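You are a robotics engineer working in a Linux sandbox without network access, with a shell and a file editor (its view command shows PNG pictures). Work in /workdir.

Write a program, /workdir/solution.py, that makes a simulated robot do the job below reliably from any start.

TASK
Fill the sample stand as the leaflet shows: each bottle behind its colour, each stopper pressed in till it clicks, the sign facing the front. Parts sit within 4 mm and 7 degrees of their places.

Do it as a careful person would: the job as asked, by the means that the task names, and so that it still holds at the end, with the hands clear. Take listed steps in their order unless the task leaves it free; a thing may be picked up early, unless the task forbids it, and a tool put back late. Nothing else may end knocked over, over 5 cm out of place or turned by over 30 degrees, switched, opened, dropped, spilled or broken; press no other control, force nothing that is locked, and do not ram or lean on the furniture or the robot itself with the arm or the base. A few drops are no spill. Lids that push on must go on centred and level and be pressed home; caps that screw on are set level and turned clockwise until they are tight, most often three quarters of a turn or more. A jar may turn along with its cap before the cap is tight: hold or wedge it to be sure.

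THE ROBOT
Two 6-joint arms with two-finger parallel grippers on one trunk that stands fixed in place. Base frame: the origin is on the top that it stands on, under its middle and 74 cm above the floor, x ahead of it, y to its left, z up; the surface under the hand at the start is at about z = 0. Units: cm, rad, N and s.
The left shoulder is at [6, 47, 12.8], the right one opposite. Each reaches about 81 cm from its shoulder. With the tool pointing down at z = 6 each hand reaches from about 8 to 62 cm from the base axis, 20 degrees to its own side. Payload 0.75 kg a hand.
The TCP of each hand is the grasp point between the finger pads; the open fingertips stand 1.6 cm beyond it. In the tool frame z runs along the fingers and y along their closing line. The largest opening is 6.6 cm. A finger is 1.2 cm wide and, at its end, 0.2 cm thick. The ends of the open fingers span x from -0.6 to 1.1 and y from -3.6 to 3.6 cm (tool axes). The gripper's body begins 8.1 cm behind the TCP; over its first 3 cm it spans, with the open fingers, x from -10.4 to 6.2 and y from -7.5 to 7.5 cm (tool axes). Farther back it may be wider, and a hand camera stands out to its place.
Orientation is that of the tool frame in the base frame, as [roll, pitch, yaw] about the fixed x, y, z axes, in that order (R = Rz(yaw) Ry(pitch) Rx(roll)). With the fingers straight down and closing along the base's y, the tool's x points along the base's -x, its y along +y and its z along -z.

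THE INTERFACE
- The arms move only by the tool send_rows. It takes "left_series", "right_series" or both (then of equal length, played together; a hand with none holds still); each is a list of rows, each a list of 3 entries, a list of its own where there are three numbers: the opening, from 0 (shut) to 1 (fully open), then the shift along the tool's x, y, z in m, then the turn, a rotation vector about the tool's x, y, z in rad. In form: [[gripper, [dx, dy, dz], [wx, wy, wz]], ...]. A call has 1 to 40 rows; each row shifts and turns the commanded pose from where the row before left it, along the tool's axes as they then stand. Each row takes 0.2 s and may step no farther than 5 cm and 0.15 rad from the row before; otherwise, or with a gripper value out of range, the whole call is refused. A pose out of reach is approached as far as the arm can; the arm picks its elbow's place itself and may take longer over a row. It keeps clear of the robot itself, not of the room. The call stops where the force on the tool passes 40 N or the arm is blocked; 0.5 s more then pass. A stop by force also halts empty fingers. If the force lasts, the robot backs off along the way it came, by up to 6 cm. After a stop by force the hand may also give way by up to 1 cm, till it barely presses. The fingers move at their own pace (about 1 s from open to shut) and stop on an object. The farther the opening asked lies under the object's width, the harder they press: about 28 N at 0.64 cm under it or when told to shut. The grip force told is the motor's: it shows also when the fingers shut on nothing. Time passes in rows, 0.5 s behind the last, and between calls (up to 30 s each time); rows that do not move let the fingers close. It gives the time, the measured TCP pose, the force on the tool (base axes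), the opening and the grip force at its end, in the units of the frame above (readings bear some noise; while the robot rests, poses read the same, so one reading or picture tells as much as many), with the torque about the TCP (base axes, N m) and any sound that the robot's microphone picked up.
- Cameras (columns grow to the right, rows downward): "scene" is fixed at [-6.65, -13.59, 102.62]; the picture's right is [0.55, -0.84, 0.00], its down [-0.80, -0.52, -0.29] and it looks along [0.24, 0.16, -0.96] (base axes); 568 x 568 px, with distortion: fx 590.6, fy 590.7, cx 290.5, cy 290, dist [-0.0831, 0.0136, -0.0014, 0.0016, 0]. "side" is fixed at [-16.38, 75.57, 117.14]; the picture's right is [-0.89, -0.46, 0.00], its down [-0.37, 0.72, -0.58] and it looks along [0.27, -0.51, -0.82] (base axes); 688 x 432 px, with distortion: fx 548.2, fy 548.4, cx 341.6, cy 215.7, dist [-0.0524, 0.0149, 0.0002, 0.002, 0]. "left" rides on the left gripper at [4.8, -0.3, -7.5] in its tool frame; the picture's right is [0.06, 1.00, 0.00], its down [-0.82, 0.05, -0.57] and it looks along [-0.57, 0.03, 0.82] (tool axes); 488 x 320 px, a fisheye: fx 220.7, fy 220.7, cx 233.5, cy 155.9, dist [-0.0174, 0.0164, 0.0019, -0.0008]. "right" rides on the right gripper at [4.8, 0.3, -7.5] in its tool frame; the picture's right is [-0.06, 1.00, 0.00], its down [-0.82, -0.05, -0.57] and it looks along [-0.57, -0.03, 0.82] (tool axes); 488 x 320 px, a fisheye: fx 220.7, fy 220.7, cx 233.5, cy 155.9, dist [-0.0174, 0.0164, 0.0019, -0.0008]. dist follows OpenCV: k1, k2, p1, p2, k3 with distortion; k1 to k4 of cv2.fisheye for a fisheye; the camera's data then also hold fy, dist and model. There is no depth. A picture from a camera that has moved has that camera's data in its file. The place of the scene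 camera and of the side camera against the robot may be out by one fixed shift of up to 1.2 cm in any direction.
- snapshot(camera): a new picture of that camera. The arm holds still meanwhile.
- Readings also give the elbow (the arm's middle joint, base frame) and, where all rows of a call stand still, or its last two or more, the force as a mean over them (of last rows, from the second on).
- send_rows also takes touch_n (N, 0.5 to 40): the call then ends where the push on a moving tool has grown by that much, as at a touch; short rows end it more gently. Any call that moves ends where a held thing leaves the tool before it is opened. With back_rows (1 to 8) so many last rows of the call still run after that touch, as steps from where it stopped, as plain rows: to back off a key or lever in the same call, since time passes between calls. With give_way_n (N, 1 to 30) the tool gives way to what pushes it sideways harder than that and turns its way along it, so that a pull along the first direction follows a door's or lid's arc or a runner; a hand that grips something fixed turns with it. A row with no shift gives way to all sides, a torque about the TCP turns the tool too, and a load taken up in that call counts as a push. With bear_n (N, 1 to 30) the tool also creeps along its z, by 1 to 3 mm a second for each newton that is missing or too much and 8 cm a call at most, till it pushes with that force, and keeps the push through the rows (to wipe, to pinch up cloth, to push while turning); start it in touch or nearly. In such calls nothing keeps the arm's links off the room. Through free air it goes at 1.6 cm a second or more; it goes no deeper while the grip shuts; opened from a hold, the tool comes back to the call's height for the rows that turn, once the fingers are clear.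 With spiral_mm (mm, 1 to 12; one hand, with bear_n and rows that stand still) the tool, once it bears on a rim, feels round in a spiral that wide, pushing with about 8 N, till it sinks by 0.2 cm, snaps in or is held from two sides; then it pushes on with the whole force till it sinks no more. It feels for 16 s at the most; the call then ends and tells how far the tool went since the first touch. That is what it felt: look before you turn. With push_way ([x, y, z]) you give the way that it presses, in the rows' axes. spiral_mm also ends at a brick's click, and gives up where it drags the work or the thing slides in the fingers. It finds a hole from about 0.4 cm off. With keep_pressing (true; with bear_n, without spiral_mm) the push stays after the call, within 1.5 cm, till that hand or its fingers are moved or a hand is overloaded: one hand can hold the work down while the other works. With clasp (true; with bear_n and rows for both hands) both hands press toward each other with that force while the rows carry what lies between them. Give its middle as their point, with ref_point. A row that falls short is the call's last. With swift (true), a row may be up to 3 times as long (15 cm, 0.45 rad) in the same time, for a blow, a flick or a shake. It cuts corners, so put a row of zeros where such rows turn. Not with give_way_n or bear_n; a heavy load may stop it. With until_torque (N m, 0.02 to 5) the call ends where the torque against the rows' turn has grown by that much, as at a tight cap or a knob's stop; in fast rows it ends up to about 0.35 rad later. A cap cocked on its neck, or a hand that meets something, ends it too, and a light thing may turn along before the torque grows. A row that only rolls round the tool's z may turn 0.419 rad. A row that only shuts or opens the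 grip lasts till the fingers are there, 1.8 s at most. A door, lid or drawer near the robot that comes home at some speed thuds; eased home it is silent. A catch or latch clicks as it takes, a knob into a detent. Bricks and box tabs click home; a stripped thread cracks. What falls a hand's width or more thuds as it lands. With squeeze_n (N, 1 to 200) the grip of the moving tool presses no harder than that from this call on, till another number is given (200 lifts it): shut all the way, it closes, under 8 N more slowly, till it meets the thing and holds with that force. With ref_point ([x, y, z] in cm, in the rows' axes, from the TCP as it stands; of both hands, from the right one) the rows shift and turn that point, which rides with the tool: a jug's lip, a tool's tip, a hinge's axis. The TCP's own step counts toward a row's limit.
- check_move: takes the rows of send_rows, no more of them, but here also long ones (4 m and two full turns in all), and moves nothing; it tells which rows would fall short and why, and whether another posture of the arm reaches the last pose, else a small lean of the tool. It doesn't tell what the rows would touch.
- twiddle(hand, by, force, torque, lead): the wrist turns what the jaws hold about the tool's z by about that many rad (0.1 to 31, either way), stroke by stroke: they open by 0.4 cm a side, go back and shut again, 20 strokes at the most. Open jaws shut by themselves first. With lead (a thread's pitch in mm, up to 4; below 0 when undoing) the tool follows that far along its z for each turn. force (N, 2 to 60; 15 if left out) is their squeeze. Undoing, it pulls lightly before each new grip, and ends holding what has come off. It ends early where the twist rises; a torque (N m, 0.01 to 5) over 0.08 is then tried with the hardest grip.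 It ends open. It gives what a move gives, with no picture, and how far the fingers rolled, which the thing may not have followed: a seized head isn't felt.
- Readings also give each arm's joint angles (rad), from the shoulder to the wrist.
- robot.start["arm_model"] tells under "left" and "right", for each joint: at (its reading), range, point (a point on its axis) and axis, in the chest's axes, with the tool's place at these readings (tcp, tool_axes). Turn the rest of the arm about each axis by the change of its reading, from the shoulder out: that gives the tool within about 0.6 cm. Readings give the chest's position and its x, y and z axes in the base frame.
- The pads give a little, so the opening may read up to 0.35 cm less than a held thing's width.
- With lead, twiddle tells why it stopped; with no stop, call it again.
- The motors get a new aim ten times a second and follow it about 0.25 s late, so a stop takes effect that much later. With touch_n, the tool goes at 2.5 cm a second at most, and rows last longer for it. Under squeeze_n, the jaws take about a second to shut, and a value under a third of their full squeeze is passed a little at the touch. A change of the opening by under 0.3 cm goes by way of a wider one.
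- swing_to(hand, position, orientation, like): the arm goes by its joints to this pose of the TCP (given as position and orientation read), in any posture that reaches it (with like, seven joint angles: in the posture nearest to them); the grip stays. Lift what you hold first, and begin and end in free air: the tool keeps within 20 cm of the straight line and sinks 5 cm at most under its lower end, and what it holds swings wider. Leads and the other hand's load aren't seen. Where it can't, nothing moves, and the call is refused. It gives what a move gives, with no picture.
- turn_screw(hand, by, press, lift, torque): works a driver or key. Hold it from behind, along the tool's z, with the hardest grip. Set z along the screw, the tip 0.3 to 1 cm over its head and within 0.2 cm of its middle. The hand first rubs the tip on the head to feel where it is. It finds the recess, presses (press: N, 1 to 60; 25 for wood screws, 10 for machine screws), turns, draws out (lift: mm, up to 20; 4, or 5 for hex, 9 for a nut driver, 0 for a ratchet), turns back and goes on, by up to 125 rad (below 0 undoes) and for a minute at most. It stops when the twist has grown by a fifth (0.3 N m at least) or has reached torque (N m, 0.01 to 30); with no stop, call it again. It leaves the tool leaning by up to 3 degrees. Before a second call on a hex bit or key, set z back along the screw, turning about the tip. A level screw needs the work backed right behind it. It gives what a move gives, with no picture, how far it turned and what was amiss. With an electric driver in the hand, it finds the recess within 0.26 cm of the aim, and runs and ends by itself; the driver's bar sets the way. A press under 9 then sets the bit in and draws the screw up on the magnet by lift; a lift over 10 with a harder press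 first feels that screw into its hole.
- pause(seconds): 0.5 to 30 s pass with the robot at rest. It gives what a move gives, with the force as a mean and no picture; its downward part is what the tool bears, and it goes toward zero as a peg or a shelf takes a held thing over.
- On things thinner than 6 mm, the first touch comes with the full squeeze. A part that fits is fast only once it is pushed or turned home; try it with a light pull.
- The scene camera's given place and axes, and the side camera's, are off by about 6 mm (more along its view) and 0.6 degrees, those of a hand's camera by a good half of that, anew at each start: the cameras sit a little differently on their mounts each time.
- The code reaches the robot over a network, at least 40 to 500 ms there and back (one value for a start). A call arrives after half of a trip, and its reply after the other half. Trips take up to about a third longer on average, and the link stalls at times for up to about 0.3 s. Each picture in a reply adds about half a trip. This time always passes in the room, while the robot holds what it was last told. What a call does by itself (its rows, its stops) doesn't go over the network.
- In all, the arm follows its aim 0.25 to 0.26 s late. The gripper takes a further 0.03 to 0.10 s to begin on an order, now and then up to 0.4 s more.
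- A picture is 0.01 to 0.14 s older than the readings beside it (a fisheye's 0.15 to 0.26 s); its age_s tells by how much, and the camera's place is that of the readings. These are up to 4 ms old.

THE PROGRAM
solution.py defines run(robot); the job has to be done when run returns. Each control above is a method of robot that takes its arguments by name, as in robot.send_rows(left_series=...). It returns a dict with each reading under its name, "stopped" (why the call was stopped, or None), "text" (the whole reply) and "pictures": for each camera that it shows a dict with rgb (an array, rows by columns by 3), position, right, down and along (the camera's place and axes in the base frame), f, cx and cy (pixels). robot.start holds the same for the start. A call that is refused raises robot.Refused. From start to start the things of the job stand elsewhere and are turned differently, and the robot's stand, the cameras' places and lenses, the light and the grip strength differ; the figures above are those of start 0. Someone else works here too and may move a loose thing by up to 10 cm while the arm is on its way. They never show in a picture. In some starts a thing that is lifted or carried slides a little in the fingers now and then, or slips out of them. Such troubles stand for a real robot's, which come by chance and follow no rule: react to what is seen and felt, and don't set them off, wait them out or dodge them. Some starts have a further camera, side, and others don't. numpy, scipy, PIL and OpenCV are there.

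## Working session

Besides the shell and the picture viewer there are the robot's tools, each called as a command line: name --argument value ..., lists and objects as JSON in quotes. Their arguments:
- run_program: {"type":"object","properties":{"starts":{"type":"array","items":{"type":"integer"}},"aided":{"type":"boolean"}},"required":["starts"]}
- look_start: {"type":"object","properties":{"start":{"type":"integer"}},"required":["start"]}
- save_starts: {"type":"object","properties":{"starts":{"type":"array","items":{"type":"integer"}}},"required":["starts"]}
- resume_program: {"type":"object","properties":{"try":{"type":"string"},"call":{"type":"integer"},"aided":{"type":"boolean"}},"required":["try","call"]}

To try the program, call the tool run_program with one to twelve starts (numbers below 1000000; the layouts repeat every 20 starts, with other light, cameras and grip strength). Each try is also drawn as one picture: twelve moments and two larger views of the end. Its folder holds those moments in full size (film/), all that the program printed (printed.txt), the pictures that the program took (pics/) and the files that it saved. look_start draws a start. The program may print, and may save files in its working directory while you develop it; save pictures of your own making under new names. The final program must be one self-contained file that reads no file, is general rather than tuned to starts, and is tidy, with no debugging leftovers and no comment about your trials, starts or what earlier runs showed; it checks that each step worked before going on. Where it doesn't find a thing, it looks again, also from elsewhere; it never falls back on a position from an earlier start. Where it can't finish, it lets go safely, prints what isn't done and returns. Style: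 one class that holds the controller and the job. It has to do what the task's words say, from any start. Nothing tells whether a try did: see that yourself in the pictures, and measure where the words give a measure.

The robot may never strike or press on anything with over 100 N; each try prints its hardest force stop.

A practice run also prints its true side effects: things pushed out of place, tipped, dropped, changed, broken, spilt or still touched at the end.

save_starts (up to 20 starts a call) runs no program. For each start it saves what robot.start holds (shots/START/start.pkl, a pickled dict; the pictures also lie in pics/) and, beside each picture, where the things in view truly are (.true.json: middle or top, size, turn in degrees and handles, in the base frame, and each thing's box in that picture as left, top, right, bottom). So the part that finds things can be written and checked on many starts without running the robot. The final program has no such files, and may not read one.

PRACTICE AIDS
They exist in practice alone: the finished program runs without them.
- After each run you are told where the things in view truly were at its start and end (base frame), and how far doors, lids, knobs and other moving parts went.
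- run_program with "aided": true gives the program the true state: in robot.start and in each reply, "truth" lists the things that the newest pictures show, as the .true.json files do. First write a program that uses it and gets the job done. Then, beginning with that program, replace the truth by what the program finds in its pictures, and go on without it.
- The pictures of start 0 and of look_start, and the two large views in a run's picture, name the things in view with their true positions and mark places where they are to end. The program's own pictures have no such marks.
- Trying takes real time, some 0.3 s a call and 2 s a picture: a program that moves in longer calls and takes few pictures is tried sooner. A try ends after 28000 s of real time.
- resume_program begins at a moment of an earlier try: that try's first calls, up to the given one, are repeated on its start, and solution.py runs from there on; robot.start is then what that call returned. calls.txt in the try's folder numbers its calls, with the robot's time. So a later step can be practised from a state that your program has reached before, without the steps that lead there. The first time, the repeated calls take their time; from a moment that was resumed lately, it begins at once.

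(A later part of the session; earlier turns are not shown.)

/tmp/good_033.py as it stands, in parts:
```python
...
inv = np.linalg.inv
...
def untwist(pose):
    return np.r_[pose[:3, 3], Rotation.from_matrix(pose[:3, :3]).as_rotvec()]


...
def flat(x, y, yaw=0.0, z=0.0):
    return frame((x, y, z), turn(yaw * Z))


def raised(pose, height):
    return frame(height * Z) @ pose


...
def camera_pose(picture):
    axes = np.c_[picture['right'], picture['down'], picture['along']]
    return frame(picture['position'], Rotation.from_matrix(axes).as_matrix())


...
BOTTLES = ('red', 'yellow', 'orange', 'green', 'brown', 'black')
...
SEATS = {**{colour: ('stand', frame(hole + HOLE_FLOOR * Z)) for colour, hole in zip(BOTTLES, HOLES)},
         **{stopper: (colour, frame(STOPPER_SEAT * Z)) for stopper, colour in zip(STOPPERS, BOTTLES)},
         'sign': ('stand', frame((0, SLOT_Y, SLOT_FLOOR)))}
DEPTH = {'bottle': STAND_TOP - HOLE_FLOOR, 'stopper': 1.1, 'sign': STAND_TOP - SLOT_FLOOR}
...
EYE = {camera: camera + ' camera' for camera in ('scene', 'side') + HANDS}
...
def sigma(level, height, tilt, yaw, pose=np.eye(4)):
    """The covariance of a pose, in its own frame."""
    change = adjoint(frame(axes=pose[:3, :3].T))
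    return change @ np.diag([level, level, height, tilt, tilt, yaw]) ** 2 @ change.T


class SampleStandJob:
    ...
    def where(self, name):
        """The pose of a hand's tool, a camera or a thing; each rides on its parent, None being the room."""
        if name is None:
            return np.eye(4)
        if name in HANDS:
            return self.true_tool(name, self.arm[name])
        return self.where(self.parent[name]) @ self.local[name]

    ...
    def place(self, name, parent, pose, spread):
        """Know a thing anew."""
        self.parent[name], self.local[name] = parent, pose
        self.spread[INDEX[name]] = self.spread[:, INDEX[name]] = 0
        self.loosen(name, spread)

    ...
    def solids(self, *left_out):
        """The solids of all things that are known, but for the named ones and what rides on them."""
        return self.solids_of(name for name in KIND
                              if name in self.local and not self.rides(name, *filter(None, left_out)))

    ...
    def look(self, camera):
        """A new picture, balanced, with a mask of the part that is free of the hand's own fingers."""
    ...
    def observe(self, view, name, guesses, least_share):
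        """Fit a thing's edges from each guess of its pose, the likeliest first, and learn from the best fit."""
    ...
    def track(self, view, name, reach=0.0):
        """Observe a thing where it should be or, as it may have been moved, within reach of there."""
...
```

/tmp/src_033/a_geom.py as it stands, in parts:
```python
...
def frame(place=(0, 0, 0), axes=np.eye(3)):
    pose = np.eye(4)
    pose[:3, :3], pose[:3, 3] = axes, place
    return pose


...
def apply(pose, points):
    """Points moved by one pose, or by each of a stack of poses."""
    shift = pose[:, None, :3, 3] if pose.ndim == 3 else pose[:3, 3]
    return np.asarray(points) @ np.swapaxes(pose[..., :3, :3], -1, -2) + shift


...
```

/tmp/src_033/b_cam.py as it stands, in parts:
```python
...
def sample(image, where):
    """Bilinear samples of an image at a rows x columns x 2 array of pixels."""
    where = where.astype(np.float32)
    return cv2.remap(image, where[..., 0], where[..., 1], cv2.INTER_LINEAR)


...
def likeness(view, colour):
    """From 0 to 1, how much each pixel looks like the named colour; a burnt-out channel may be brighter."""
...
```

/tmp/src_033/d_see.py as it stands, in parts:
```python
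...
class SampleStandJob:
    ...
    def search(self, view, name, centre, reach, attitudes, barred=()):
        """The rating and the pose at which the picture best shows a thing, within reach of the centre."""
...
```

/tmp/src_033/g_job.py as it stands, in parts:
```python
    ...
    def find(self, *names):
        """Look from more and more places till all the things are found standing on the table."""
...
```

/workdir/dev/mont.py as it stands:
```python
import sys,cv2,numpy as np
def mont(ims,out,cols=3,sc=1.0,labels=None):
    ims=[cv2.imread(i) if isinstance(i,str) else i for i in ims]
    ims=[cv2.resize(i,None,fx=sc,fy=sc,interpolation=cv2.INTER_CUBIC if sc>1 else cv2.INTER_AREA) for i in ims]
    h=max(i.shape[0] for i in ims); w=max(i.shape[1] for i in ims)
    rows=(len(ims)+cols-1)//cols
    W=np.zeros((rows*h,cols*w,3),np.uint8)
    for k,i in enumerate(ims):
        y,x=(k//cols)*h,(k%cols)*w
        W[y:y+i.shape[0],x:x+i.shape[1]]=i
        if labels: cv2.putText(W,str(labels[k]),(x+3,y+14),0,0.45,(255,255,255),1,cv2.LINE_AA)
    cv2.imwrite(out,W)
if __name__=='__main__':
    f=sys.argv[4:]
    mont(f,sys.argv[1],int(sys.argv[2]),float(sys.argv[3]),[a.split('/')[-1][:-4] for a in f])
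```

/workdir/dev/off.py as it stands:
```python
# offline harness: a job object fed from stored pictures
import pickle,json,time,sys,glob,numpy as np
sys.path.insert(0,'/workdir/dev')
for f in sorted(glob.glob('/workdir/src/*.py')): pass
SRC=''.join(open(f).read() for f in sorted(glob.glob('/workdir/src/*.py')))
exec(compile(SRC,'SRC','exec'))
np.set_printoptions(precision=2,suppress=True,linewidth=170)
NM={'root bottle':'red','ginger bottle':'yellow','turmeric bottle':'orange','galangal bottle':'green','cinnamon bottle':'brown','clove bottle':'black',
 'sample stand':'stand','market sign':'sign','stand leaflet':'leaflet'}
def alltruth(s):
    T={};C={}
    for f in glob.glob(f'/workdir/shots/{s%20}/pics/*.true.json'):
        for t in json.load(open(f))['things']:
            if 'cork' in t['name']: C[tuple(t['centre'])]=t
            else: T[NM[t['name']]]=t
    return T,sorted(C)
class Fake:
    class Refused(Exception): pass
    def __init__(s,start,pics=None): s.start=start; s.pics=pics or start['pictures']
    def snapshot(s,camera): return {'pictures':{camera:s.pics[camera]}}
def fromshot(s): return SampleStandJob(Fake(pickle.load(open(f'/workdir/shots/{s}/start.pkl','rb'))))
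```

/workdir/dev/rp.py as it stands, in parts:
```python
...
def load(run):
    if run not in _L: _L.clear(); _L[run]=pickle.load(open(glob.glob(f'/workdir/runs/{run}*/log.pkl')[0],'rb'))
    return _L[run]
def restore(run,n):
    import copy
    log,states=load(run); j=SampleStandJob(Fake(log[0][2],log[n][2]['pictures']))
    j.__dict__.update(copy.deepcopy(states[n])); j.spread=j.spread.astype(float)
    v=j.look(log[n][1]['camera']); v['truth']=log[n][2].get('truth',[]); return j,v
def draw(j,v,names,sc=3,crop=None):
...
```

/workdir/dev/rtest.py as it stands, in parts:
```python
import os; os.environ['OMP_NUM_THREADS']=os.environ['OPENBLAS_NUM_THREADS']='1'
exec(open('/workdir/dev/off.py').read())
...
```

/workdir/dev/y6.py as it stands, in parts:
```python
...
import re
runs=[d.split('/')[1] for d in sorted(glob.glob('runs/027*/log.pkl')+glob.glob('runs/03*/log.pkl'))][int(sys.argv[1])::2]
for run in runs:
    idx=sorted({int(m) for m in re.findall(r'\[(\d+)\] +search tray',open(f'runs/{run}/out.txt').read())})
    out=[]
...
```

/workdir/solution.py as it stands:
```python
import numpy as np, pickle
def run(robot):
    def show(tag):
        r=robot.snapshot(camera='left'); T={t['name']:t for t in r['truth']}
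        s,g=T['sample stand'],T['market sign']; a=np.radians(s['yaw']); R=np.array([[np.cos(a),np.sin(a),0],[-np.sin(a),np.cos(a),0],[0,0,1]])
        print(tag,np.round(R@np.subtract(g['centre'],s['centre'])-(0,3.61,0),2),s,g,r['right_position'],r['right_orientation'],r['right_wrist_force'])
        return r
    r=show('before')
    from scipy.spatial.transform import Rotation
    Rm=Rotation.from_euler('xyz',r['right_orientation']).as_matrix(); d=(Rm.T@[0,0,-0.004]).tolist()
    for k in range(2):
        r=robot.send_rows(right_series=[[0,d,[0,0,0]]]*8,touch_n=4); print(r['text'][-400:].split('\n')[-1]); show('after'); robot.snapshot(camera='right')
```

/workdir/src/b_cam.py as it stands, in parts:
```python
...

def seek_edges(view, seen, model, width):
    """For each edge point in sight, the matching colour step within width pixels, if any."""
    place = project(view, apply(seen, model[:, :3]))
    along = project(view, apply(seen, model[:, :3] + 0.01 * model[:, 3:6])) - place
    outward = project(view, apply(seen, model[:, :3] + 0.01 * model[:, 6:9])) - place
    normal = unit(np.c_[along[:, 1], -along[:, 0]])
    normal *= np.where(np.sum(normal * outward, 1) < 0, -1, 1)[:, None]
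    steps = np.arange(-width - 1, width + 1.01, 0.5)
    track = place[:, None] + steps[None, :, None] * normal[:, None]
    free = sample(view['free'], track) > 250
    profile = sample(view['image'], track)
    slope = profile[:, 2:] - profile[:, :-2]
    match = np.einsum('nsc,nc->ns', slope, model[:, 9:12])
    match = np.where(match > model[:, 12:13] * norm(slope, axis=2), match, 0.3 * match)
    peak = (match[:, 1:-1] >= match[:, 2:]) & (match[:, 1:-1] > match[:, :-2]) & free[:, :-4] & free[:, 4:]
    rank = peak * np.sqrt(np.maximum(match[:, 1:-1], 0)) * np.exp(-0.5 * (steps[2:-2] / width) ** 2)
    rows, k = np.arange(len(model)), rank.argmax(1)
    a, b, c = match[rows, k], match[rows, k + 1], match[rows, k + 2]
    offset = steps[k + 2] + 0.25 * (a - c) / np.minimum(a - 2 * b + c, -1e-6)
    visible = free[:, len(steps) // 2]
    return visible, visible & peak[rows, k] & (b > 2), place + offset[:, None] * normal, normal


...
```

resume_program --try "033_start504" --call 424 --aided true

```text
start 504: the program crashed; ended at 803 s after 1 calls; force stops 0; side effects: ss sign is still touched; picture: runs/035_start504/film.png
truly, at the start (base frame, cm): sample stand middle [37.1, -1.3, 2.0], turned 48.0 degrees; root bottle middle [44.2, 41.0, 4.1], turned -178.0 degrees; ginger bottle middle [23.2, 39.5, 4.1], turned -7.0 degrees; turmeric bottle middle [49.5, 23.7, 4.1], turned -13.0 degrees; galangal bottle middle [17.4, 30.2, 4.1], turned -6.0 degrees; cinnamon bottle middle [29.5, 19.6, 4.1], turned 28.0 degrees; clove bottle middle [43.4, 34.7, 4.1], turned 32.0 degrees; market sign middle [47.0, -32.0, 7.7], turned -90.0 degrees; cork stopper middle [30.2, -26.5, 2.0], turned -90.0 degrees; cork stopper middle [35.8, -26.5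, 2.0], turned -90.0 degrees; cork stopper middle [30.2, -32.0, 2.0], turned -90.0 degrees; cork stopper middle [35.8, -32.0, 2.0], turned -90.0 degrees; cork stopper middle [30.2, -37.5, 2.0], turned -90.0 degrees; cork stopper middle [35.8, -37.5, 2.0], turned -90.0 degrees; stand leaflet middle [64.4, 6.7, 13.3], turned -93.0 degrees
truly, at the end (base frame, cm): sample stand middle [36.9, -1.0, 2.0], turned 49.0 degrees; root bottle middle [29.0, -11.2, 5.5], turned 158.0 degrees; ginger bottle middle [32.4, -7.3, 5.5], turned -4.0 degrees; turmeric bottle middle [35.7, -3.4, 5.5], turned -53.0 degrees; galangal bottle middle [39.1, 0.6, 5.5], turned -47.0 degrees; cinnamon bottle middle [42.5, 4.5, 5.5], turned -26.0 degrees; clove bottle middle [45.9, 8.4, 5.5], turned -38.0 degrees; market sign middle [34.8, 1.6, 12.7], turned 49.0 degrees; cork stopper middle [45.9, 8.4, 9.8], turned -124.0 degrees; cork stopper middle [42.5, 4.5, 9.8], turned -39.0 degrees; cork stopper middle [39.1, 0.6, 9.8], turned -55.0 degrees; cork stopper middle [35.7, -3.4, 9.8], turned -102.0 degrees; cork stopper middle [32.4, -7.3, 9.8], turned -51.0 degrees; cork stopper middle [29.0, -11.2, 9.8], turned -116.0 degrees; stand leaflet middle [64.4, 6.7, 13.3], turned -93.0 degrees
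Traceback (most recent call last):
  File "solution.py", line 8, in run
    r=show('before')
  File "solution.py", line 6, in show
    print(tag,np.round(R@np.subtract(g['centre'],s['centre'])-(0,3.61,0),2),s,g,r['right_position'],r['right_orientation'],r['right_wrist_force'])
                                                                                ~^^^^^^^^^^^^^^^^^^
KeyError: 'right_position'
```

```bash
cd /workdir; cp /tmp/good_033.py solution.py; cat > dev/y8.py <<'E'
exec(open('/workdir/dev/rp.py').read().split("if __name__")[0])
_f=fit_edges; LAST=[]
def fit_edges(*a):
    r=_f(*a)
    if len(a[4])>2: LAST.append(f'{r[0]}/{r[1]:.2f}')
    return r
def view(n,run='033_start504'):
    p=json.load(open(f'runs/{run}/pics/{n}.json')); p['rgb']=cv2.imread(f'runs/{run}/pics/{n}.png')[...,::-1].copy(); cam=n.split('_')[1]
    j=fromshot(4); j.robot.pics={cam:p}; j.screens=lambda v,name: j.solids(name)
    j.place('stand',None,flat(36.9,-1,np.radians(49)),sigma(.01,.01,.001,.001))
    mount=j.local[EYE[cam]]; v=j.look(cam)
    j.place(EYE[cam],None,camera_pose(p),sigma(1.5,1.5,.05,.05)); v['pose']=camera_pose(p)
    return j,v
if __name__=='__main__':
  ims=[]; N=sys.argv[1:]
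  for n in N:
    j,v=view(n); LAST.clear(); ok=j.track(v,'stand',10); a=list(LAST)
    h=8 if n=='444_left' else DEPTH['sign']+1.2
    for c in BOTTLES: j.place(c,*SEATS[c],sigma(.01,.01,.001,.001))
    j.place('sign','stand',raised(SEATS['sign'][1],h+2*(h>5)),sigma(.5,.8,.04,.01)); LAST.clear()
    ok2=j.observe(v,'sign',[j.where('sign')],0.2); m=inv(SEATS['sign'][1])@j.local['sign']
    print(n,ok,a,ok2,LAST,untwist(m)); ims.append(draw(j,v,['stand','sign'],3,95))
  mont(ims,'/workdir/v/a.png',3,1.0,N)
E
python dev/y8.py 444_left 451_left 465_left 470_left 492_left 531_left
```

```text
444_left False ['128/0.32', '121/0.30'] False ['18/0.15'] [ 0.  0. 10.  0.  0.  0.]
451_left False ['94/0.23'] True ['56/0.43'] [-0.06  0.02  3.23  0.   -0.01  0.  ]
465_left False ['83/0.20'] True ['60/0.46'] [-0.03 -0.06  3.2   0.02 -0.    0.  ]
470_left False ['86/0.21'] True ['64/0.50'] [-0.   -0.05  3.11  0.    0.    0.  ]
492_left False ['109/0.27'] True ['65/0.50'] [ 0.01 -0.08  3.13  0.01  0.    0.  ]
531_left False ['83/0.20'] True ['71/0.53'] [ 0.04 -0.08  3.01 -0.    0.01 -0.  ]
```

View /workdir/v/a.png

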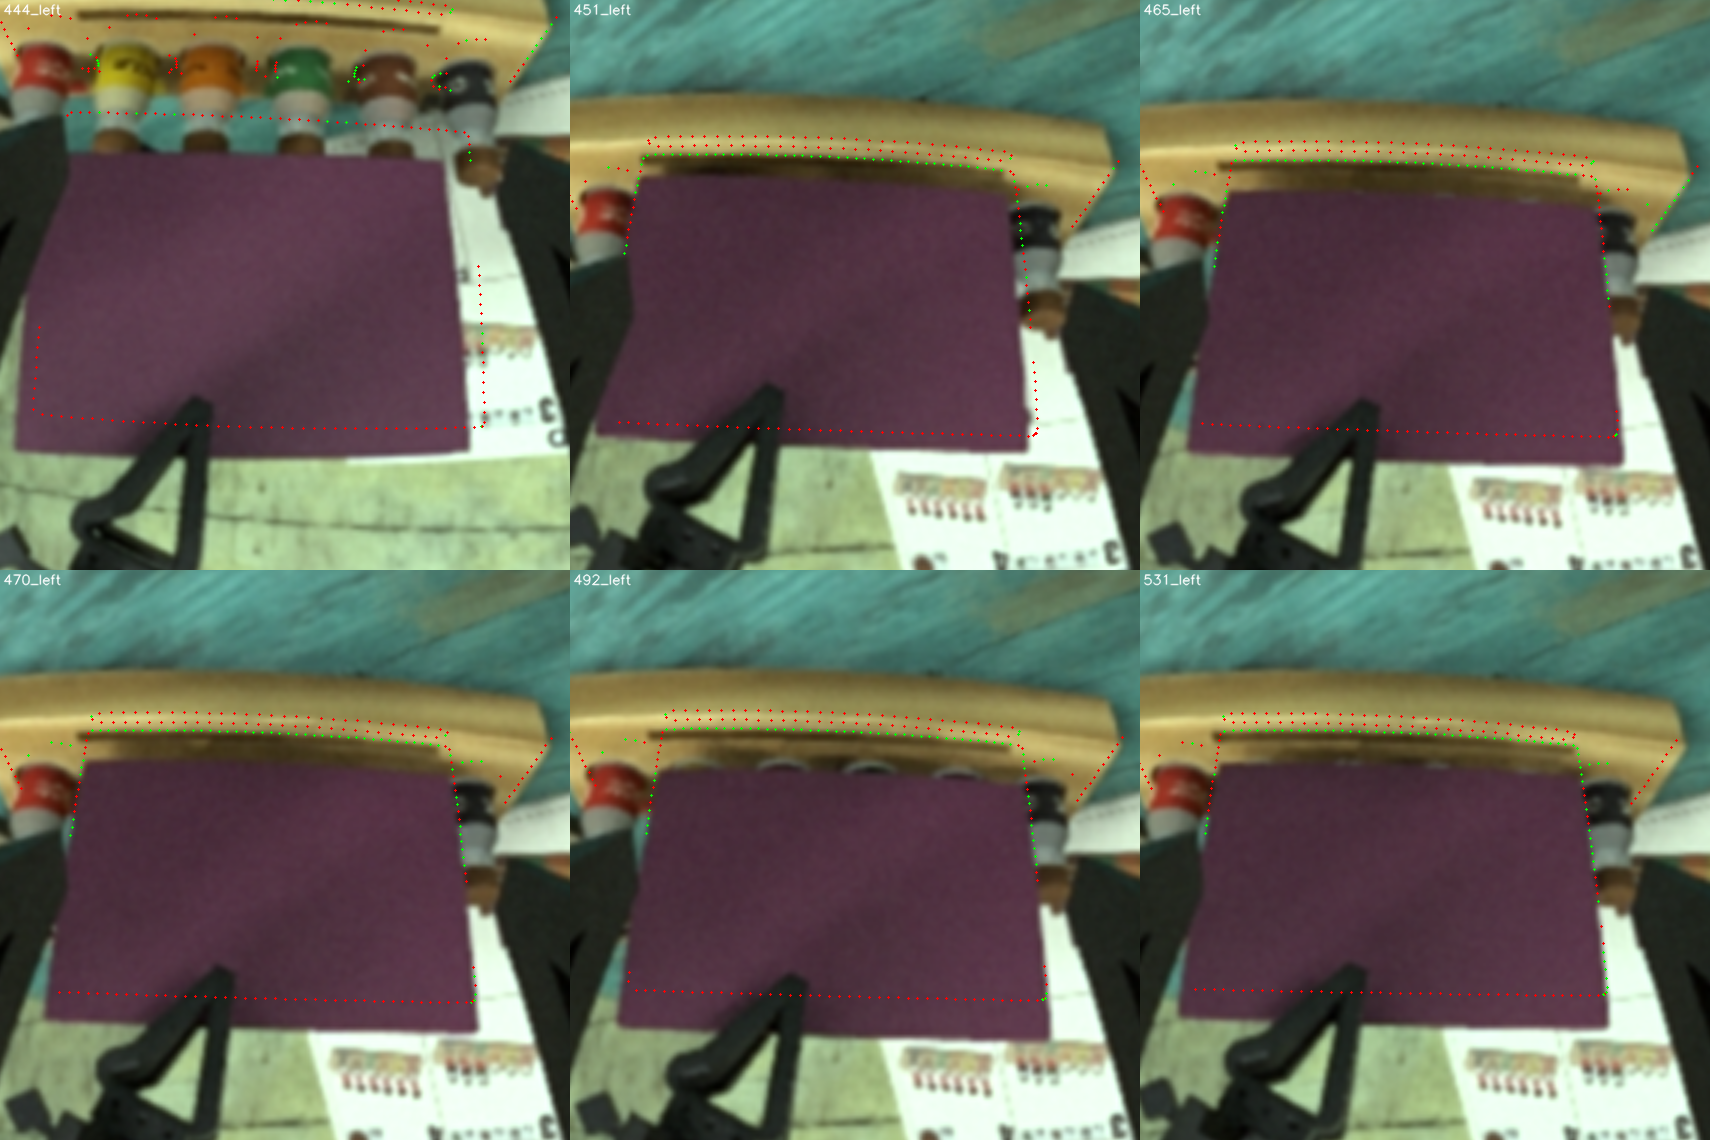

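```bash
cd /workdir; sed -n '/DELIVER.*sign/,$p' runs/034_start504/out.txt | cut -c1-190 | head -50; cat > dev/y9.py <<'E'
import glob,re
for f in sorted(glob.glob('runs/027*/out.txt')+glob.glob('runs/03*/out.txt')):
    t=open(f).read(); m=re.search(r'INSERT (\w+) sign',t)
    if not m: continue
    o='r' if m[1]=='left' else 'l'; h=m[1][0]; s=t[m.start():]; s=s[:s.find('RELEASE')]
    a=re.findall(rf' {o} stand (ok|FAIL) (\S+)',s); b=re.findall(rf' {h} stand (ok|FAIL) (\S+)',s); c=re.findall(rf' {o} sign (ok|FAIL) (\S+)',s)
    over=re.findall(r'OVER sign.*rel err (\[.*\])',s)
    F=lambda L:' '.join(('' if x=='ok' else '!')+y for x,y in L[:2])
    print(f.split('/')[1][-8:],'| obs stand',F(a),'| own',F(b),'| sign',F(c),'|',len(over),over[:1])
E
python dev/y9.py
```

```text
[389] DELIVER right sign t=774.1
[390] SEND_OBSERVER right [31.24 -1.08 15.35 0.86 0.44] [32.71 0.65 2.06 0.86 3.14] t=779.8
[392]     l stand ok 142/0.87 d=0.06   err [-1.5 -0.68 0.01] tilt 0.1/0 dyaw -0.0
[392]     l sign ok 92/0.84 93/0.85 56/0.50 46/0.41 95/0.87 91/0.83 28/0.26 22/0.16 14/0.14 19/0.14 d=0.25   err [-1.5 -0.67 0.05] tilt 1.6/2 dyaw 0.7
[393]     r stand ok 62/0.97 d=0.02   err [-1.49 -0.69 0.01] tilt 0.1/0 dyaw 0.0
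[393]     r sign FAIL 21/0.95 19/0.95 21/1.00 22/1.00 22/0.96 21/1.00 10/0.59 22/0.73 0/0.00 21/0.40 d=0.00   err [-1.55 -0.62 0.08] tilt 1.6/2 dyaw 0.7
[393] INSERT right sign [31.24 -1.08 15.35 0.86 0.44] t=786.5
[398]   settled in 4 [0.1 0.07 -0.08]
[399]     l stand ok 79/0.85 d=0.01   err [-1.48 -0.68 0.01] tilt 0.1/0 dyaw 0.0
[399]     l sign ok 80/0.68 97/0.83 32/0.43 78/0.67 97/0.82 78/0.67 29/0.29 21/0.19 18/0.19 16/0.16 d=0.05   err [-1.54 -0.56 0.04] tilt 0.3/0 dyaw 0.3
[400]     r stand FAIL 30/0.77 d=0.00   err [-1.5 -0.7 0.01] tilt 0.1/0 dyaw 0.0
[400]     r sign FAIL 15/0.83 13/0.81 11/0.65 12/0.86 16/0.80 11/0.79 8/0.57 23/0.66 0/0.00 24/0.51 d=0.00   err [-1.54 -0.56 0.04] tilt 0.3/0 dyaw 0.3
[401]   settled in 1 [-0.06 -0.0 0.0]
[402]     l stand ok 74/0.79 d=0.00   err [-1.5 -0.7 0.01] tilt 0.1/0 dyaw 0.0
[402]     l sign ok 81/0.69 74/0.63 33/0.43 79/0.69 100/0.85 80/0.69 21/0.20 22/0.19 16/0.17 18/0.17 d=0.04   err [-1.58 -0.63 0.07] tilt 0.3/0 dyaw 0.3
[403]     r stand FAIL 31/0.79 d=0.00   err [-1.5 -0.7 0.01] tilt 0.1/0 dyaw 0.0
[403]     r sign FAIL 14/0.78 15/0.79 13/0.68 12/0.86 15/0.83 13/0.81 10/0.62 23/0.62 0/0.00 19/0.40 d=0.00   err [-1.58 -0.63 0.07] tilt 0.3/0 dyaw 0.3
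[403]   OVER sign est miss [-0.06 0.06 2.96] rel err [0.0 0.11 0.06]
     [404] stopped in row 10 (right hand): touch
[404]   lowered right 0.01 F [0.2 -0.1 -0.1]
[404] RELEASE right sign stand t=804.3
[409]     l stand ok 54/0.89 d=0.02   err [-1.48 -0.7 0.01] tilt 0.1/0 dyaw -0.0
[409]     l sign ok 69/0.80 67/0.78 69/0.80 69/0.80 69/0.80 69/0.80 d=0.14   err [-1.55 -0.6 0.01] tilt 0.7/0 dyaw -0.0
[410]     r stand ok 72/0.91 d=0.02   err [-1.49 -0.69 0.01] tilt 0.1/0 dyaw -0.0
[410]     r sign ok 59/0.83 44/0.65 59/0.83 59/0.83 59/0.84 13/0.20 d=0.07   err [-1.5 -0.64 0.0] tilt 0.2/0 dyaw 0.0
tart1029 | obs stand 195/0.88 | own 41/0.63 | sign 115/0.93 | 1 ['[0.04 -0.04 0.04]']
tart1034 | obs stand 190/0.85 204/0.87 | own !23/0.74 !28/0.74 | sign 110/0.95 110/0.96 | 2 ['[-0.02 -0.0 0.07]']
tart1047 | obs stand 196/0.88 | own !12/0.48 | sign 120/0.94 | 1 ['[-0.03 -0.03 0.01]']
tart1050 | obs stand 193/0.89 195/0.90 | own 58/0.78 75/0.87 | sign 106/0.85 112/0.88 | 1 ['[0.03 -0.04 -0.07]']
tart1070 | obs stand 200/0.92 194/0.89 | own 53/0.75 51/0.72 | sign 109/0.87 113/0.89 | 1 ['[-0.01 -0.01 -0.04]']
tart1082 | obs stand 178/0.84 187/0.89 | own 38/0.81 40/0.85 | sign 123/1.00 123/1.00 | 2 ['[0.2 0.17 -0.02]']
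tart1094 | obs stand 187/0.85 | own !21/0.88 | sign 118/0.99 | 1 ['[0.04 0.13 0.01]']
tart1099 | obs stand 174/0.85 | own 36/0.75 | sign 112/0.89 | 1 ['[0.05 -0.05 0.02]']
tart1106 | obs stand 58/0.91 65/0.92 | own 32/0.80 52/0.87 | sign 89/0.79 88/0.77 | 4 ['[-0.12 -0.1 -0.04]']
tart1110 | obs stand 194/0.90 199/0.92 | own 62/0.76 61/0.76 | sign 107/0.85 101/0.81 | 1 ['[0.01 -0.01 -0.09]']
tart1112 | obs stand 193/0.89 189/0.87 | own !17/0.94 !18/0.90 | sign 112/0.82 118/0.86 | 1 ['[-0.06 0.12 -0.06]']
_start77 | obs stand 185/0.84 | own 43/0.96 | sign 106/0.94 | 1 ['[0.06 -0.11 0.07]']
start312 | obs stand 179/0.82 | own 76/0.82 | sign 162/0.94 | 1 ['[0.05 0.15 -0.09]']
start313 | obs stand 188/0.79 | own 42/0.76 | sign 91/0.89 | 1 ['[0.05 -0.1 0.05]']
start314 | obs stand 182/0.83 | own !21/0.72 | sign 110/0.96 | 1 ['[-0.03 0.03 -0.02]']
start315 | obs stand 199/0.87 196/0.89 | own 42/0.81 !17/0.65 | sign 125/0.98 118/0.95 | 1 ['[0.01 -0.04 0.01]']
start316 | obs stand 218/0.92 211/0.92 | own 58/0.78 57/0.79 | sign 131/0.98 134/1.00 | 1 ['[0.03 -0.06 0.05]']
start317 | obs stand 190/0.85 186/0.83 | own 36/0.80 58/0.91 | sign 108/0.97 107/0.94 | 1 ['[0.0 -0.0 0.05]']
start318 | obs stand 102/0.74 | own 40/0.91 | sign 109/0.84 | 1 ['[0.03 0.04 -0.13]']
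start320 | obs stand 182/0.86 184/0.88 | own 34/0.94 36/0.95 | sign 112/0.91 109/0.91 | 1 ['[0.01 -0.07 0.06]']
start321 | obs stand 191/0.88 | own 43/0.88 | sign 103/0.90 | 1 ['[0.02 -0.03 0.1]']
start322 | obs stand 199/0.92 197/0.91 | own 38/0.73 41/0.79 | sign 109/0.92 107/0.92 | 1 ['[0.2 0.04 0.04]']
start323 | obs stand 189/0.87 188/0.90 | own 74/0.84 58/0.85 | sign 113/0.90 104/0.86 | 1 ['[0.08 -0.01 0.03]']
start325 | obs stand 205/0.93 203/0.92 | own !17/0.85 !17/0.89 | sign 111/0.96 112/0.97 | 2 ['[0.15 0.09 0.02]']
start326 | obs stand 68/0.75 55/0.87 | own 42/0.76 49/0.86 | sign 81/0.65 98/0.83 | 2 ['[-0.04 0.02 -0.04]']
start327 | obs stand 194/0.89 192/0.88 | own !24/0.71 !30/0.64 | sign 103/0.84 112/0.87 | 1 ['[-0.06 0.12 -0.03]']
start428 | obs stand 171/0.83 | own 38/0.88 | sign 127/0.98 | 1 ['[-0.03 -0.1 -0.01]']
start429 | obs stand 191/0.84 | own 43/0.74 | sign 107/0.90 | 1 ['[-0.06 0.01 0.01]']
start430 | obs stand 200/0.92 205/0.90 | own 54/0.79 54/0.81 | sign 134/0.96 132/0.94 | 1 ['[-0.07 0.03 -0.03]']
start431 | obs stand 195/0.89 193/0.89 | own 41/0.79 38/0.76 | sign 117/0.95 117/0.95 | 1 ['[0.0 -0.08 0.19]']
start432 | obs stand 187/0.87 | own !20/0.91 | sign 119/0.93 | 1 ['[-0.02 0.11 -0.06]']
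start433 | obs stand 188/0.88 | own 50/0.83 | sign 96/0.97 | 1 ['[-0.03 -0.04 0.07]']
start434 | obs stand 186/0.83 190/0.87 | own !21/0.84 !20/0.59 | sign 110/0.95 106/0.92 | 2 ['[0.01 0.03 -0.05]']
start435 | obs stand 198/0.89 | own !23/0.70 | sign 126/1.00 | 1 ['[0.07 0.02 0.0]']
start436 | obs stand 190/0.90 191/0.89 | own 37/0.80 36/0.82 | sign 114/0.93 109/0.89 | 1 ['[-0.02 -0.05 0.04]']
start437 | obs stand 188/0.85 | own 42/0.84 | sign 111/0.97 | 1 ['[0.1 -0.02 0.07]']
start438 | obs stand 84/0.88 | own 41/0.98 | sign 112/0.95 | 1 ['[-0.01 0.09 0.11]']
start439 | obs stand 187/0.89 201/0.91 | own 34/0.79 50/0.91 | sign 123/0.92 117/0.85 | 3 ['[-0.06 -0.13 0.11]']
start500 | obs stand 184/0.85 187/0.86 | own !31/0.86 33/0.89 | sign 110/0.89 112/0.96 | 1 ['[-0.04 -0.08 0.02]']
start504 | obs stand 79/0.85 74/0.79 | own !30/0.77 !31/0.79 | sign 80/0.68 81/0.69 | 1 ['[0.0 0.11 0.06]']
start506 | obs stand 75/0.81 71/0.86 | own 35/0.80 38/0.84 | sign 61/0.52 82/0.78 | 1 ['[-0.65 0.1 -0.5]']
```

```bash
cd /workdir; sed -n '/DELIVER.*sign/,$p' runs/034_start506/out.txt | cut -c1-190 | head -30; N=$(sed -n '/DELIVER.*sign/,$p' runs/034_start506/out.txt | grep ' l sign' | sed 's/^\[\([0-9]*\).*/\1:stand,sign/' | head -3 | tr '\n' ' '); python dev/rp.py 034_start506 3 95 $N 034_start504/392:stand,sign 034_start504/399:stand,sign 027_start1106/$(sed -n '/INSERT.*sign/,$p' runs/027_start1106/out.txt | grep ' l sign' | sed 's/^\[\([0-9]*\).*/\1:stand,sign/' | head -1)
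```

```text
[383] DELIVER right sign t=817.6
[384] SEND_OBSERVER right [29.09 4.21 15.44 0.85 0.45] [30.53 5.86 2.06 0.85 3.14] t=823.5
[386]     l stand ok 151/0.93 d=0.02   err [-0.18 1.07 0.01] tilt 0.2/0 dyaw 0.5
[386]     l sign ok 109/0.90 110/0.89 60/0.49 107/0.88 109/0.90 108/0.89 25/0.22 28/0.22 25/0.23 21/0.17 d=0.11   err [-0.02 1.01 0.06] tilt 2.5/2 dyaw 0.9
[387]     r stand ok 86/1.00 d=0.02   err [-0.2 1.06 0.01] tilt 0.2/0 dyaw 0.5
[387]     r sign ok 13/0.65 17/0.81 16/0.80 12/0.80 18/0.78 12/0.75 9/0.60 25/0.68 0/0.00 30/0.45 d=0.01   err [-0.04 1.04 -0.02] tilt 2.4/2 dyaw 0.9
[387] INSERT right sign [29.09 4.21 15.44 0.85 0.45] t=830.7
[391]   settled in 3 [-0.06 0.03 0.16]
[392]     l stand ok 75/0.81 d=0.00   err [-0.2 1.06 0.01] tilt 0.2/0 dyaw 0.5
[392]     l sign ok 61/0.52 91/0.78 70/0.59 30/0.27 93/0.79 63/0.53 24/0.23 13/0.12 14/0.15 15/0.16 d=0.78 MOVED  err [-0.67 0.74 -0.35] tilt 1.0/0 dyaw 0.6
[393]     r stand ok 35/0.80 d=0.03   err [-0.22 1.06 0.01] tilt 0.2/0 dyaw 0.5
[393]     r sign FAIL 15/0.83 16/0.80 10/0.31 15/0.83 13/0.72 15/0.83 9/0.53 27/0.47 0/0.00 28/0.44 d=0.00   err [-0.61 0.66 -0.41] tilt 1.0/0 dyaw 0.6
[397]   settled in 4 [0.02 -0.02 -0.28]
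[398]     l stand ok 71/0.86 d=0.00   err [-0.22 1.06 0.01] tilt 0.2/0 dyaw 0.5
[398]     l sign ok 82/0.78 65/0.56 24/0.34 70/0.64 48/0.40 80/0.73 21/0.20 28/0.29 12/0.13 21/0.22 d=0.17   err [-0.81 0.7 -0.46] tilt 1.0/1 dyaw 0.4
[399]     r stand ok 38/0.84 d=0.01   err [-0.23 1.07 0.01] tilt 0.2/0 dyaw 0.5
[399]     r sign FAIL 19/0.86 15/0.75 11/0.61 15/0.75 15/0.79 16/0.76 10/0.59 25/0.66 0/0.00 28/0.46 d=0.00   err [-0.73 0.64 -0.49] tilt 0.9/1 dyaw 0.4
[399]   OVER sign est miss [-0.09 0.09 2.6] rel err [-0.65 0.1 -0.5]
     [400] stopped in row 7 (right hand): touch
     [401] stopped in row 4 (right hand): touch
     [402] stopped in row 4 (right hand): touch
     [403] stopped in row 4 (right hand): touch
[403]   lowered right 0.36 F [-2.0 -4.0 -2.2]
[403] RELEASE right sign stand t=860.1
[408]     l stand ok 56/0.93 d=0.01   err [-0.24 1.06 0.01] tilt 0.2/0 dyaw 0.4
[408]     l sign ok 17/0.20 12/0.16 12/0.14 17/0.20 40/0.50 42/0.53 d=1.00 MOVED  err [-1.41 -0.33 -0.29] tilt 6.6/6 dyaw 0.4
[409]     r stand ok 73/0.96 d=0.03   err [-0.26 1.04 0.01] tilt 0.2/0 dyaw 0.4
[409]     r sign ok 45/0.73 15/0.24 32/0.50 51/0.77 47/0.75 40/0.62 d=0.05   err [-1.42 -0.3 -0.26] tilt 6.4/6 dyaw -0.1
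[409] FETCH sign t=870.2
[412]     r sign ok 94/0.59 38/0.24 92/0.58 84/0.53 50/0.37 45/0.35 118/0.87 d=2.38 MOVED  err [0.2 1.45 -0.18] tilt 4.5/6 dyaw 1.4
386 stand True
386 sign True
392 stand True
392 sign True
398 stand True
398 sign True
392 stand True
392 sign True
399 stand True
399 sign True
402 stand True
402 sign True
```

View /workdir/v/a.png

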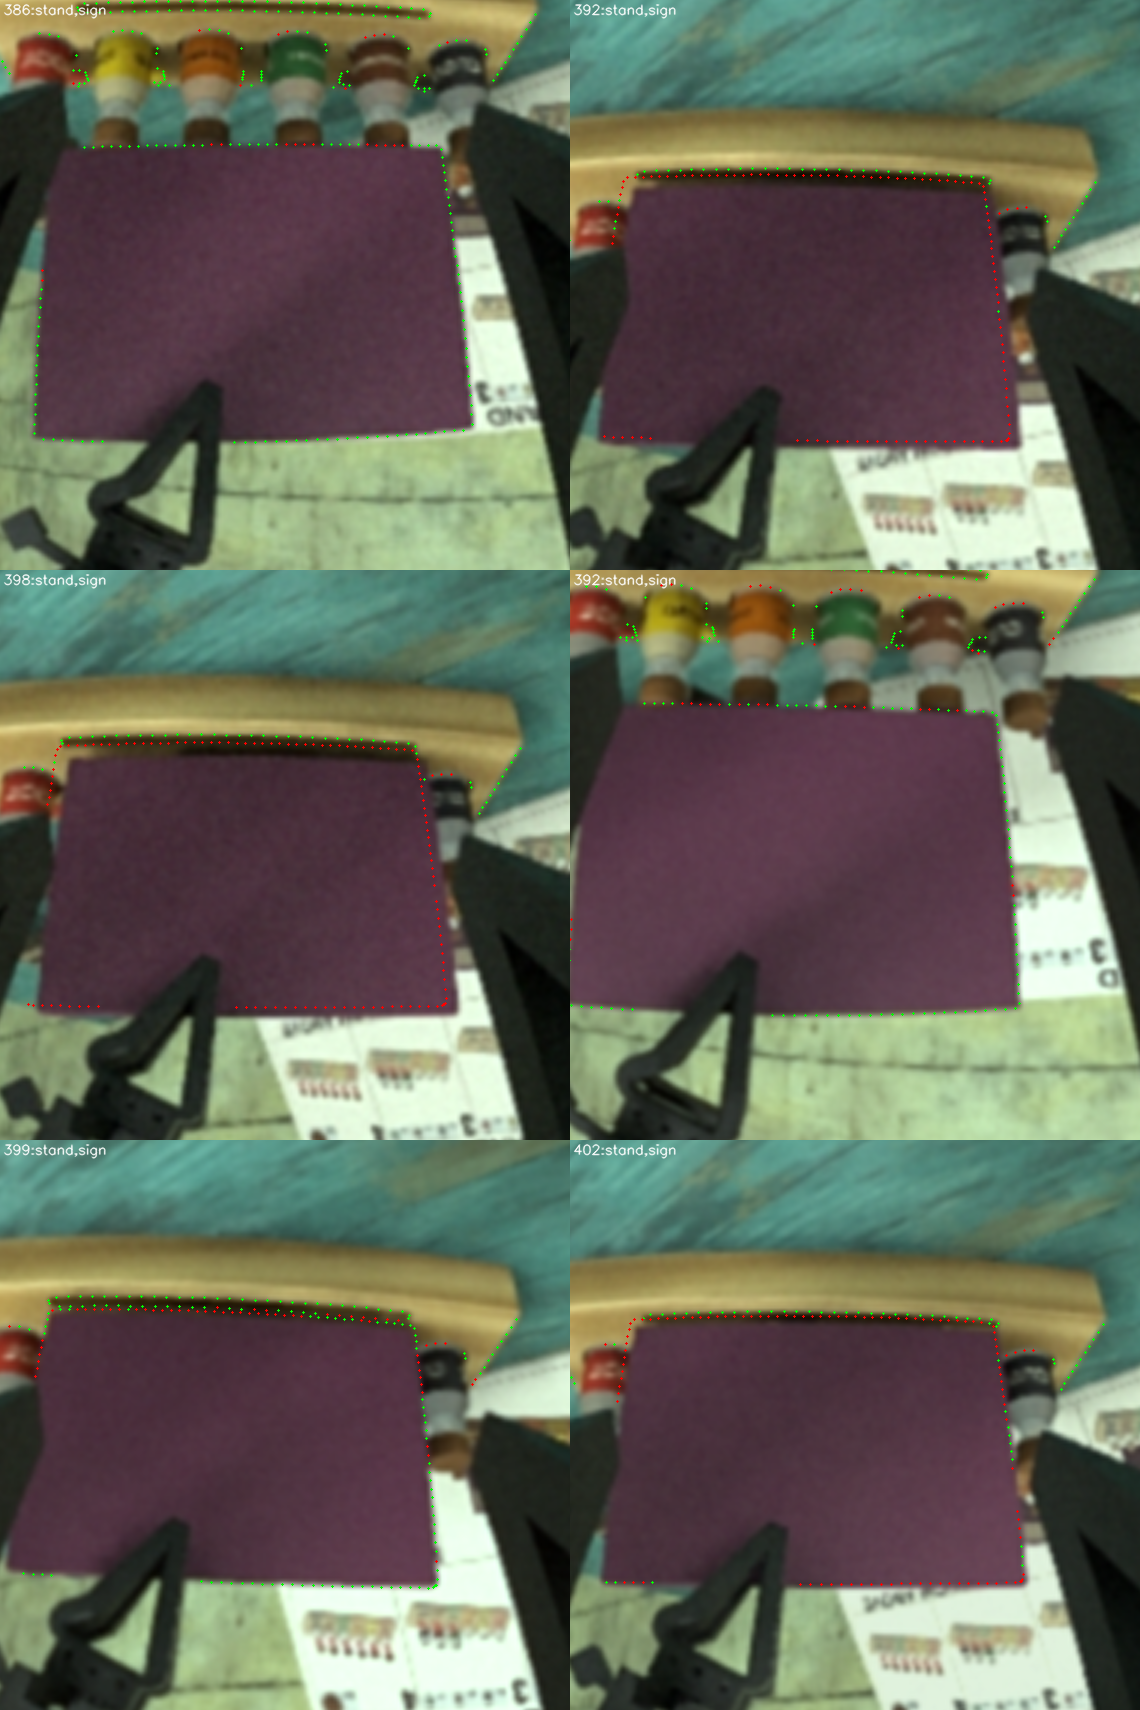

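```bash
cd /workdir; cat > dev/z1.py <<'E'
import os; os.environ['OMP_NUM_THREADS']=os.environ['OPENBLAS_NUM_THREADS']='1'
exec(open('/workdir/dev/rp.py').read().split("if __name__")[0])
import re,inspect
src=SRC[SRC.index('def seek_edges'):SRC.index('def fit_edges')].replace("    rank = peak","    if GATE[0]: peak &= sample(view['near'], track)[:, 2:-2] > GATE[0]\n    rank = peak")
GATE=[0]; exec(src)
so=OUTLINES['sign']
def nofoot(eye):
    m=so(eye); return m[m[:,2]>0.1]
def relerr(j,v):
    T={NM.get(t['name']):t for t in v['truth']}
    if 'sign' not in T or 'stand' not in T: return None
    e=(apply(j.where('sign'),7.25*Z)-T['sign']['centre'])-(apply(j.where('stand'),2*Z)-T['stand']['centre'])
    return e@j.where('stand')[:3,:3]
runs=[d.split('/')[1] for d in sorted(glob.glob('runs/027*/log.pkl')+glob.glob('runs/03*/log.pkl'))][int(sys.argv[1])::2]
for run in runs:
    t=open(f'runs/{run}/out.txt').read(); m=re.search(r'INSERT (\w+) sign',t)
    if not m: continue
    o='r' if m[1]=='left' else 'l'; s=t[m.start():]; s=s[:s.find('RELEASE')]
    for n in [int(x) for x in re.findall(rf'\[(\d+)\] +{o} sign',s)][:4]:
        out=[]
        for gate,nf in ((0,0),(1,0),(0,1),(1,1)):
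            j,v=restore(run,n); GATE[0]=0; j.track(v,'stand'); back=apply(inv(j.where('sign')),v['pose'][:3,3])[1]>0
            v['near']=cv2.dilate(likeness(v,'purple').astype(np.float32),cv2.getStructuringElement(cv2.MORPH_ELLIPSE,(5,5)))
            GATE[0]=0.4*gate; OUTLINES['sign']=nofoot if nf else so
            ok=j.track(v,'sign'); e=relerr(j,v)
            out.append(('' if ok else '!')+('-' if e is None else ' '.join(f'{x:5.2f}' for x in e)))
        print(run[-4:],n,'BACK' if back else 'frnt',' | '.join(out),flush=True)
E
(python dev/z1.py 0 > /tmp/z0.txt 2>&1 & python dev/z1.py 1 > /tmp/z1.txt 2>&1; wait); cat /tmp/z0.txt /tmp/z1.txt | grep -v frnt; cat > /tmp/agg.py <<'E'
import numpy as np
for side in ('BACK','frnt'):
    L=[l.split(side)[1].split('|') for f in ('/tmp/z0.txt','/tmp/z1.txt') for l in open(f) if side in l and '- ' not in l]
    for k in range(len(L[0])):
        A=np.array([[float(x) for x in l[k].replace('!','').split()] for l in L]); print(side,k,len(A),'rms',np.sqrt((A**2).mean(0)).round(3),'max',abs(A).max(0),'fails',sum('!' in l[k] for l in L))
E
python /tmp/agg.py
```

```text
1106 402 BACK -0.25  0.17 -0.10 | -0.01  0.01  0.10 | -0.02  0.04  0.08 | -0.02  0.04  0.08
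1106 408 BACK -0.10 -0.19 -0.07 | -0.11 -0.20 -0.07 | -0.09 -0.17 -0.13 | -0.09 -0.17 -0.13
1106 414 BACK -0.05 -0.04  0.00 | -0.05 -0.04  0.00 | -0.05 -0.03 -0.02 | -0.05 -0.03 -0.02
1106 420 BACK -0.17 -0.08 -0.24 | -0.04 -0.13 -0.04 | -0.04 -0.13 -0.05 | -0.04 -0.13 -0.05
t318 1013 BACK  0.05  0.11 -0.11 |  0.05  0.10 -0.11 |  0.06  0.05 -0.10 |  0.06  0.05 -0.10
t326 460 BACK -0.07  0.06  0.06 | -0.06  0.05  0.06 | -0.07  0.12  0.03 | -0.08  0.12  0.03
t326 466 BACK -0.16  0.03 -0.10 | -0.00 -0.01  0.05 | -0.00 -0.01  0.05 | -0.00 -0.01  0.05
t326 470 BACK -0.05  0.03 -0.05 | -0.05  0.03 -0.04 | -0.08  0.04 -0.08 | -0.08  0.04 -0.08
t326 475 BACK -0.01  0.03 -0.04 | -0.01  0.03 -0.04 |  0.01  0.05 -0.06 |  0.01  0.06 -0.06
t438 369 BACK -0.08 -0.05  0.01 | -0.08 -0.06  0.01 | -0.06  0.05  0.02 | -0.06  0.05  0.02
t506 392 BACK -0.56  0.14 -0.36 |  0.04 -0.03  0.05 |  0.03 -0.01  0.03 |  0.05 -0.01  0.04
t506 398 BACK -0.66  0.20 -0.47 | -0.04  0.02  0.03 | -0.23  0.10 -0.10 | -0.26  0.10 -0.12
t504 399 BACK  0.08  0.12  0.03 |  0.08  0.12  0.03 |  0.08  0.13  0.02 |  0.09  0.13  0.02
t504 402 BACK  0.00  0.11  0.06 |  0.01  0.10  0.06 |  0.02  0.10  0.06 |  0.02  0.10  0.06
BACK 0 14 rms [0.254 0.113 0.181] max [0.66 0.2  0.47] fails 0
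BACK 1 14 rms [0.054 0.085 0.057] max [0.11 0.2  0.11] fails 0
BACK 2 14 rms [0.081 0.088 0.068] max [0.23 0.17 0.13] fails 0
BACK 3 14 rms [0.089 0.089 0.071] max [0.26 0.17 0.13] fails 0
frnt 0 66 rms [0.084 0.094 0.071] max [0.26 0.31 0.19] fails 0
frnt 1 66 rms [0.083 0.089 0.071] max [0.27 0.22 0.23] fails 13
frnt 2 66 rms [0.079 0.088 0.071] max [0.25 0.19 0.19] fails 0
frnt 3 66 rms [0.083 0.089 0.072] max [0.25 0.22 0.23] fails 13
```

```bash
cd /workdir; cat > dev/z2.py <<'E'
import os; os.environ['OMP_NUM_THREADS']=os.environ['OPENBLAS_NUM_THREADS']='1'
exec(open('/workdir/dev/rp.py').read().split("if __name__")[0])
import re
so=OUTLINES['sign']
def nofoot(eye):
    m=so(eye); return m[m[:,2]>0.1]
def err(j,v):
    T={NM.get(t['name']):t for t in v['truth']}
    return None if 'sign' not in T else apply(j.where('sign'),7.25*Z)-T['sign']['centre']
runs=[d.split('/')[1] for d in sorted(glob.glob('runs/027*/log.pkl')+glob.glob('runs/03*/log.pkl'))][int(sys.argv[1])::2]
for run in runs:
    t=open(f'runs/{run}/out.txt').read(); m=re.search(r'FETCH sign',t)
    if not m: continue
    for n in sorted({int(x) for x in re.findall(r'\[(\d+)\] +\w sign',t[m.start():])})[:30]:
        R=[]
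        for nf in (0,1):
            j,v=restore(run,n)
            if 'sign' not in j.local: break
            OUTLINES['sign']=nofoot if nf else so; par=j.parent['sign']
            R.append((j.track(v,'sign',0 if par else 2),j.where('sign')))
        if R:
            d=untwist(inv(R[0][1]@frame(7.25*Z))@R[1][1]@frame(7.25*Z))
            print(run[-4:],n,par,v['camera'],R[0][0],R[1][0],f'{norm(d[:3]):.2f} {np.degrees(norm(d[3:])):.1f}',flush=True)
E
(python dev/z2.py 0 > /tmp/z0.txt 2>&1 & python dev/z2.py 1 > /tmp/z1.txt 2>&1; wait); cat /tmp/z0.txt /tmp/z1.txt | wc -l;  cat /tmp/z0.txt /tmp/z1.txt | awk '$5!=$6 || $7>0.12 || $8>0.8'; grep -l HAND_OVER runs/027*/out.txt runs/03*/out.txt | wc -l
```

```text
504
1070 365 right left True True 0.18 0.7
1106 402 right left True True 0.28 0.4
1106 408 right left True True 0.30 0.3
1106 420 right left True True 0.22 0.3
1106 458 right left True True 0.28 0.4
1112 349 right left True True 0.26 1.0
t314 550 right right True False 0.02 0.1
t314 556 right right True False 0.02 0.1
t326 466 right left True True 0.20 0.3
t430 387 right left True True 0.17 0.7
t432 449 right left True True 0.28 1.0
t506 392 right left True True 0.73 0.9
t506 398 right left True True 0.55 0.6
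t506 424 right left False True 0.70 3.0
t506 431 right left True False 0.89 0.8
t506 437 right left True False 0.22 0.2
t506 443 right left True False 0.12 0.1
t506 453 right left True False 0.38 0.4
t506 459 right left True True 1.44 0.9
t506 465 right left True True 0.26 0.5
t506 466 right right False True 0.00 0.1
t506 470 right left True True 0.49 1.2
1034 410 right right True False 0.01 0.1
1050 358 right left True True 0.14 0.6
1082 352 right left True True 0.39 1.4
1082 366 left left True False 0.01 0.0
1082 372 left left True False 0.00 0.1
1082 378 left left True False 0.01 0.1
1082 383 left left True False 0.04 0.2
1082 389 left left True False 0.01 0.1
1110 357 right left True True 0.18 0.7
t313 873 right left True True 0.15 0.5
t315 475 right right True False 0.03 0.1
t315 482 right right True False 0.02 0.1
t315 488 right right True False 0.01 0.0
t317 503 right right True False 0.02 0.2
t317 508 right right True False 0.02 0.1
t317 514 right right True False 0.02 0.1
t317 520 right right True False 0.02 0.1
t327 475 right right True False 0.31 2.7
t327 481 right right True False 0.02 0.1
t327 487 right right True False 0.01 0.0
t327 490 right right True False 0.01 0.1
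t431 351 right right True False 0.02 0.3
t431 357 right right True False 0.00 0.1
t431 362 right right True False 0.03 0.1
10
```

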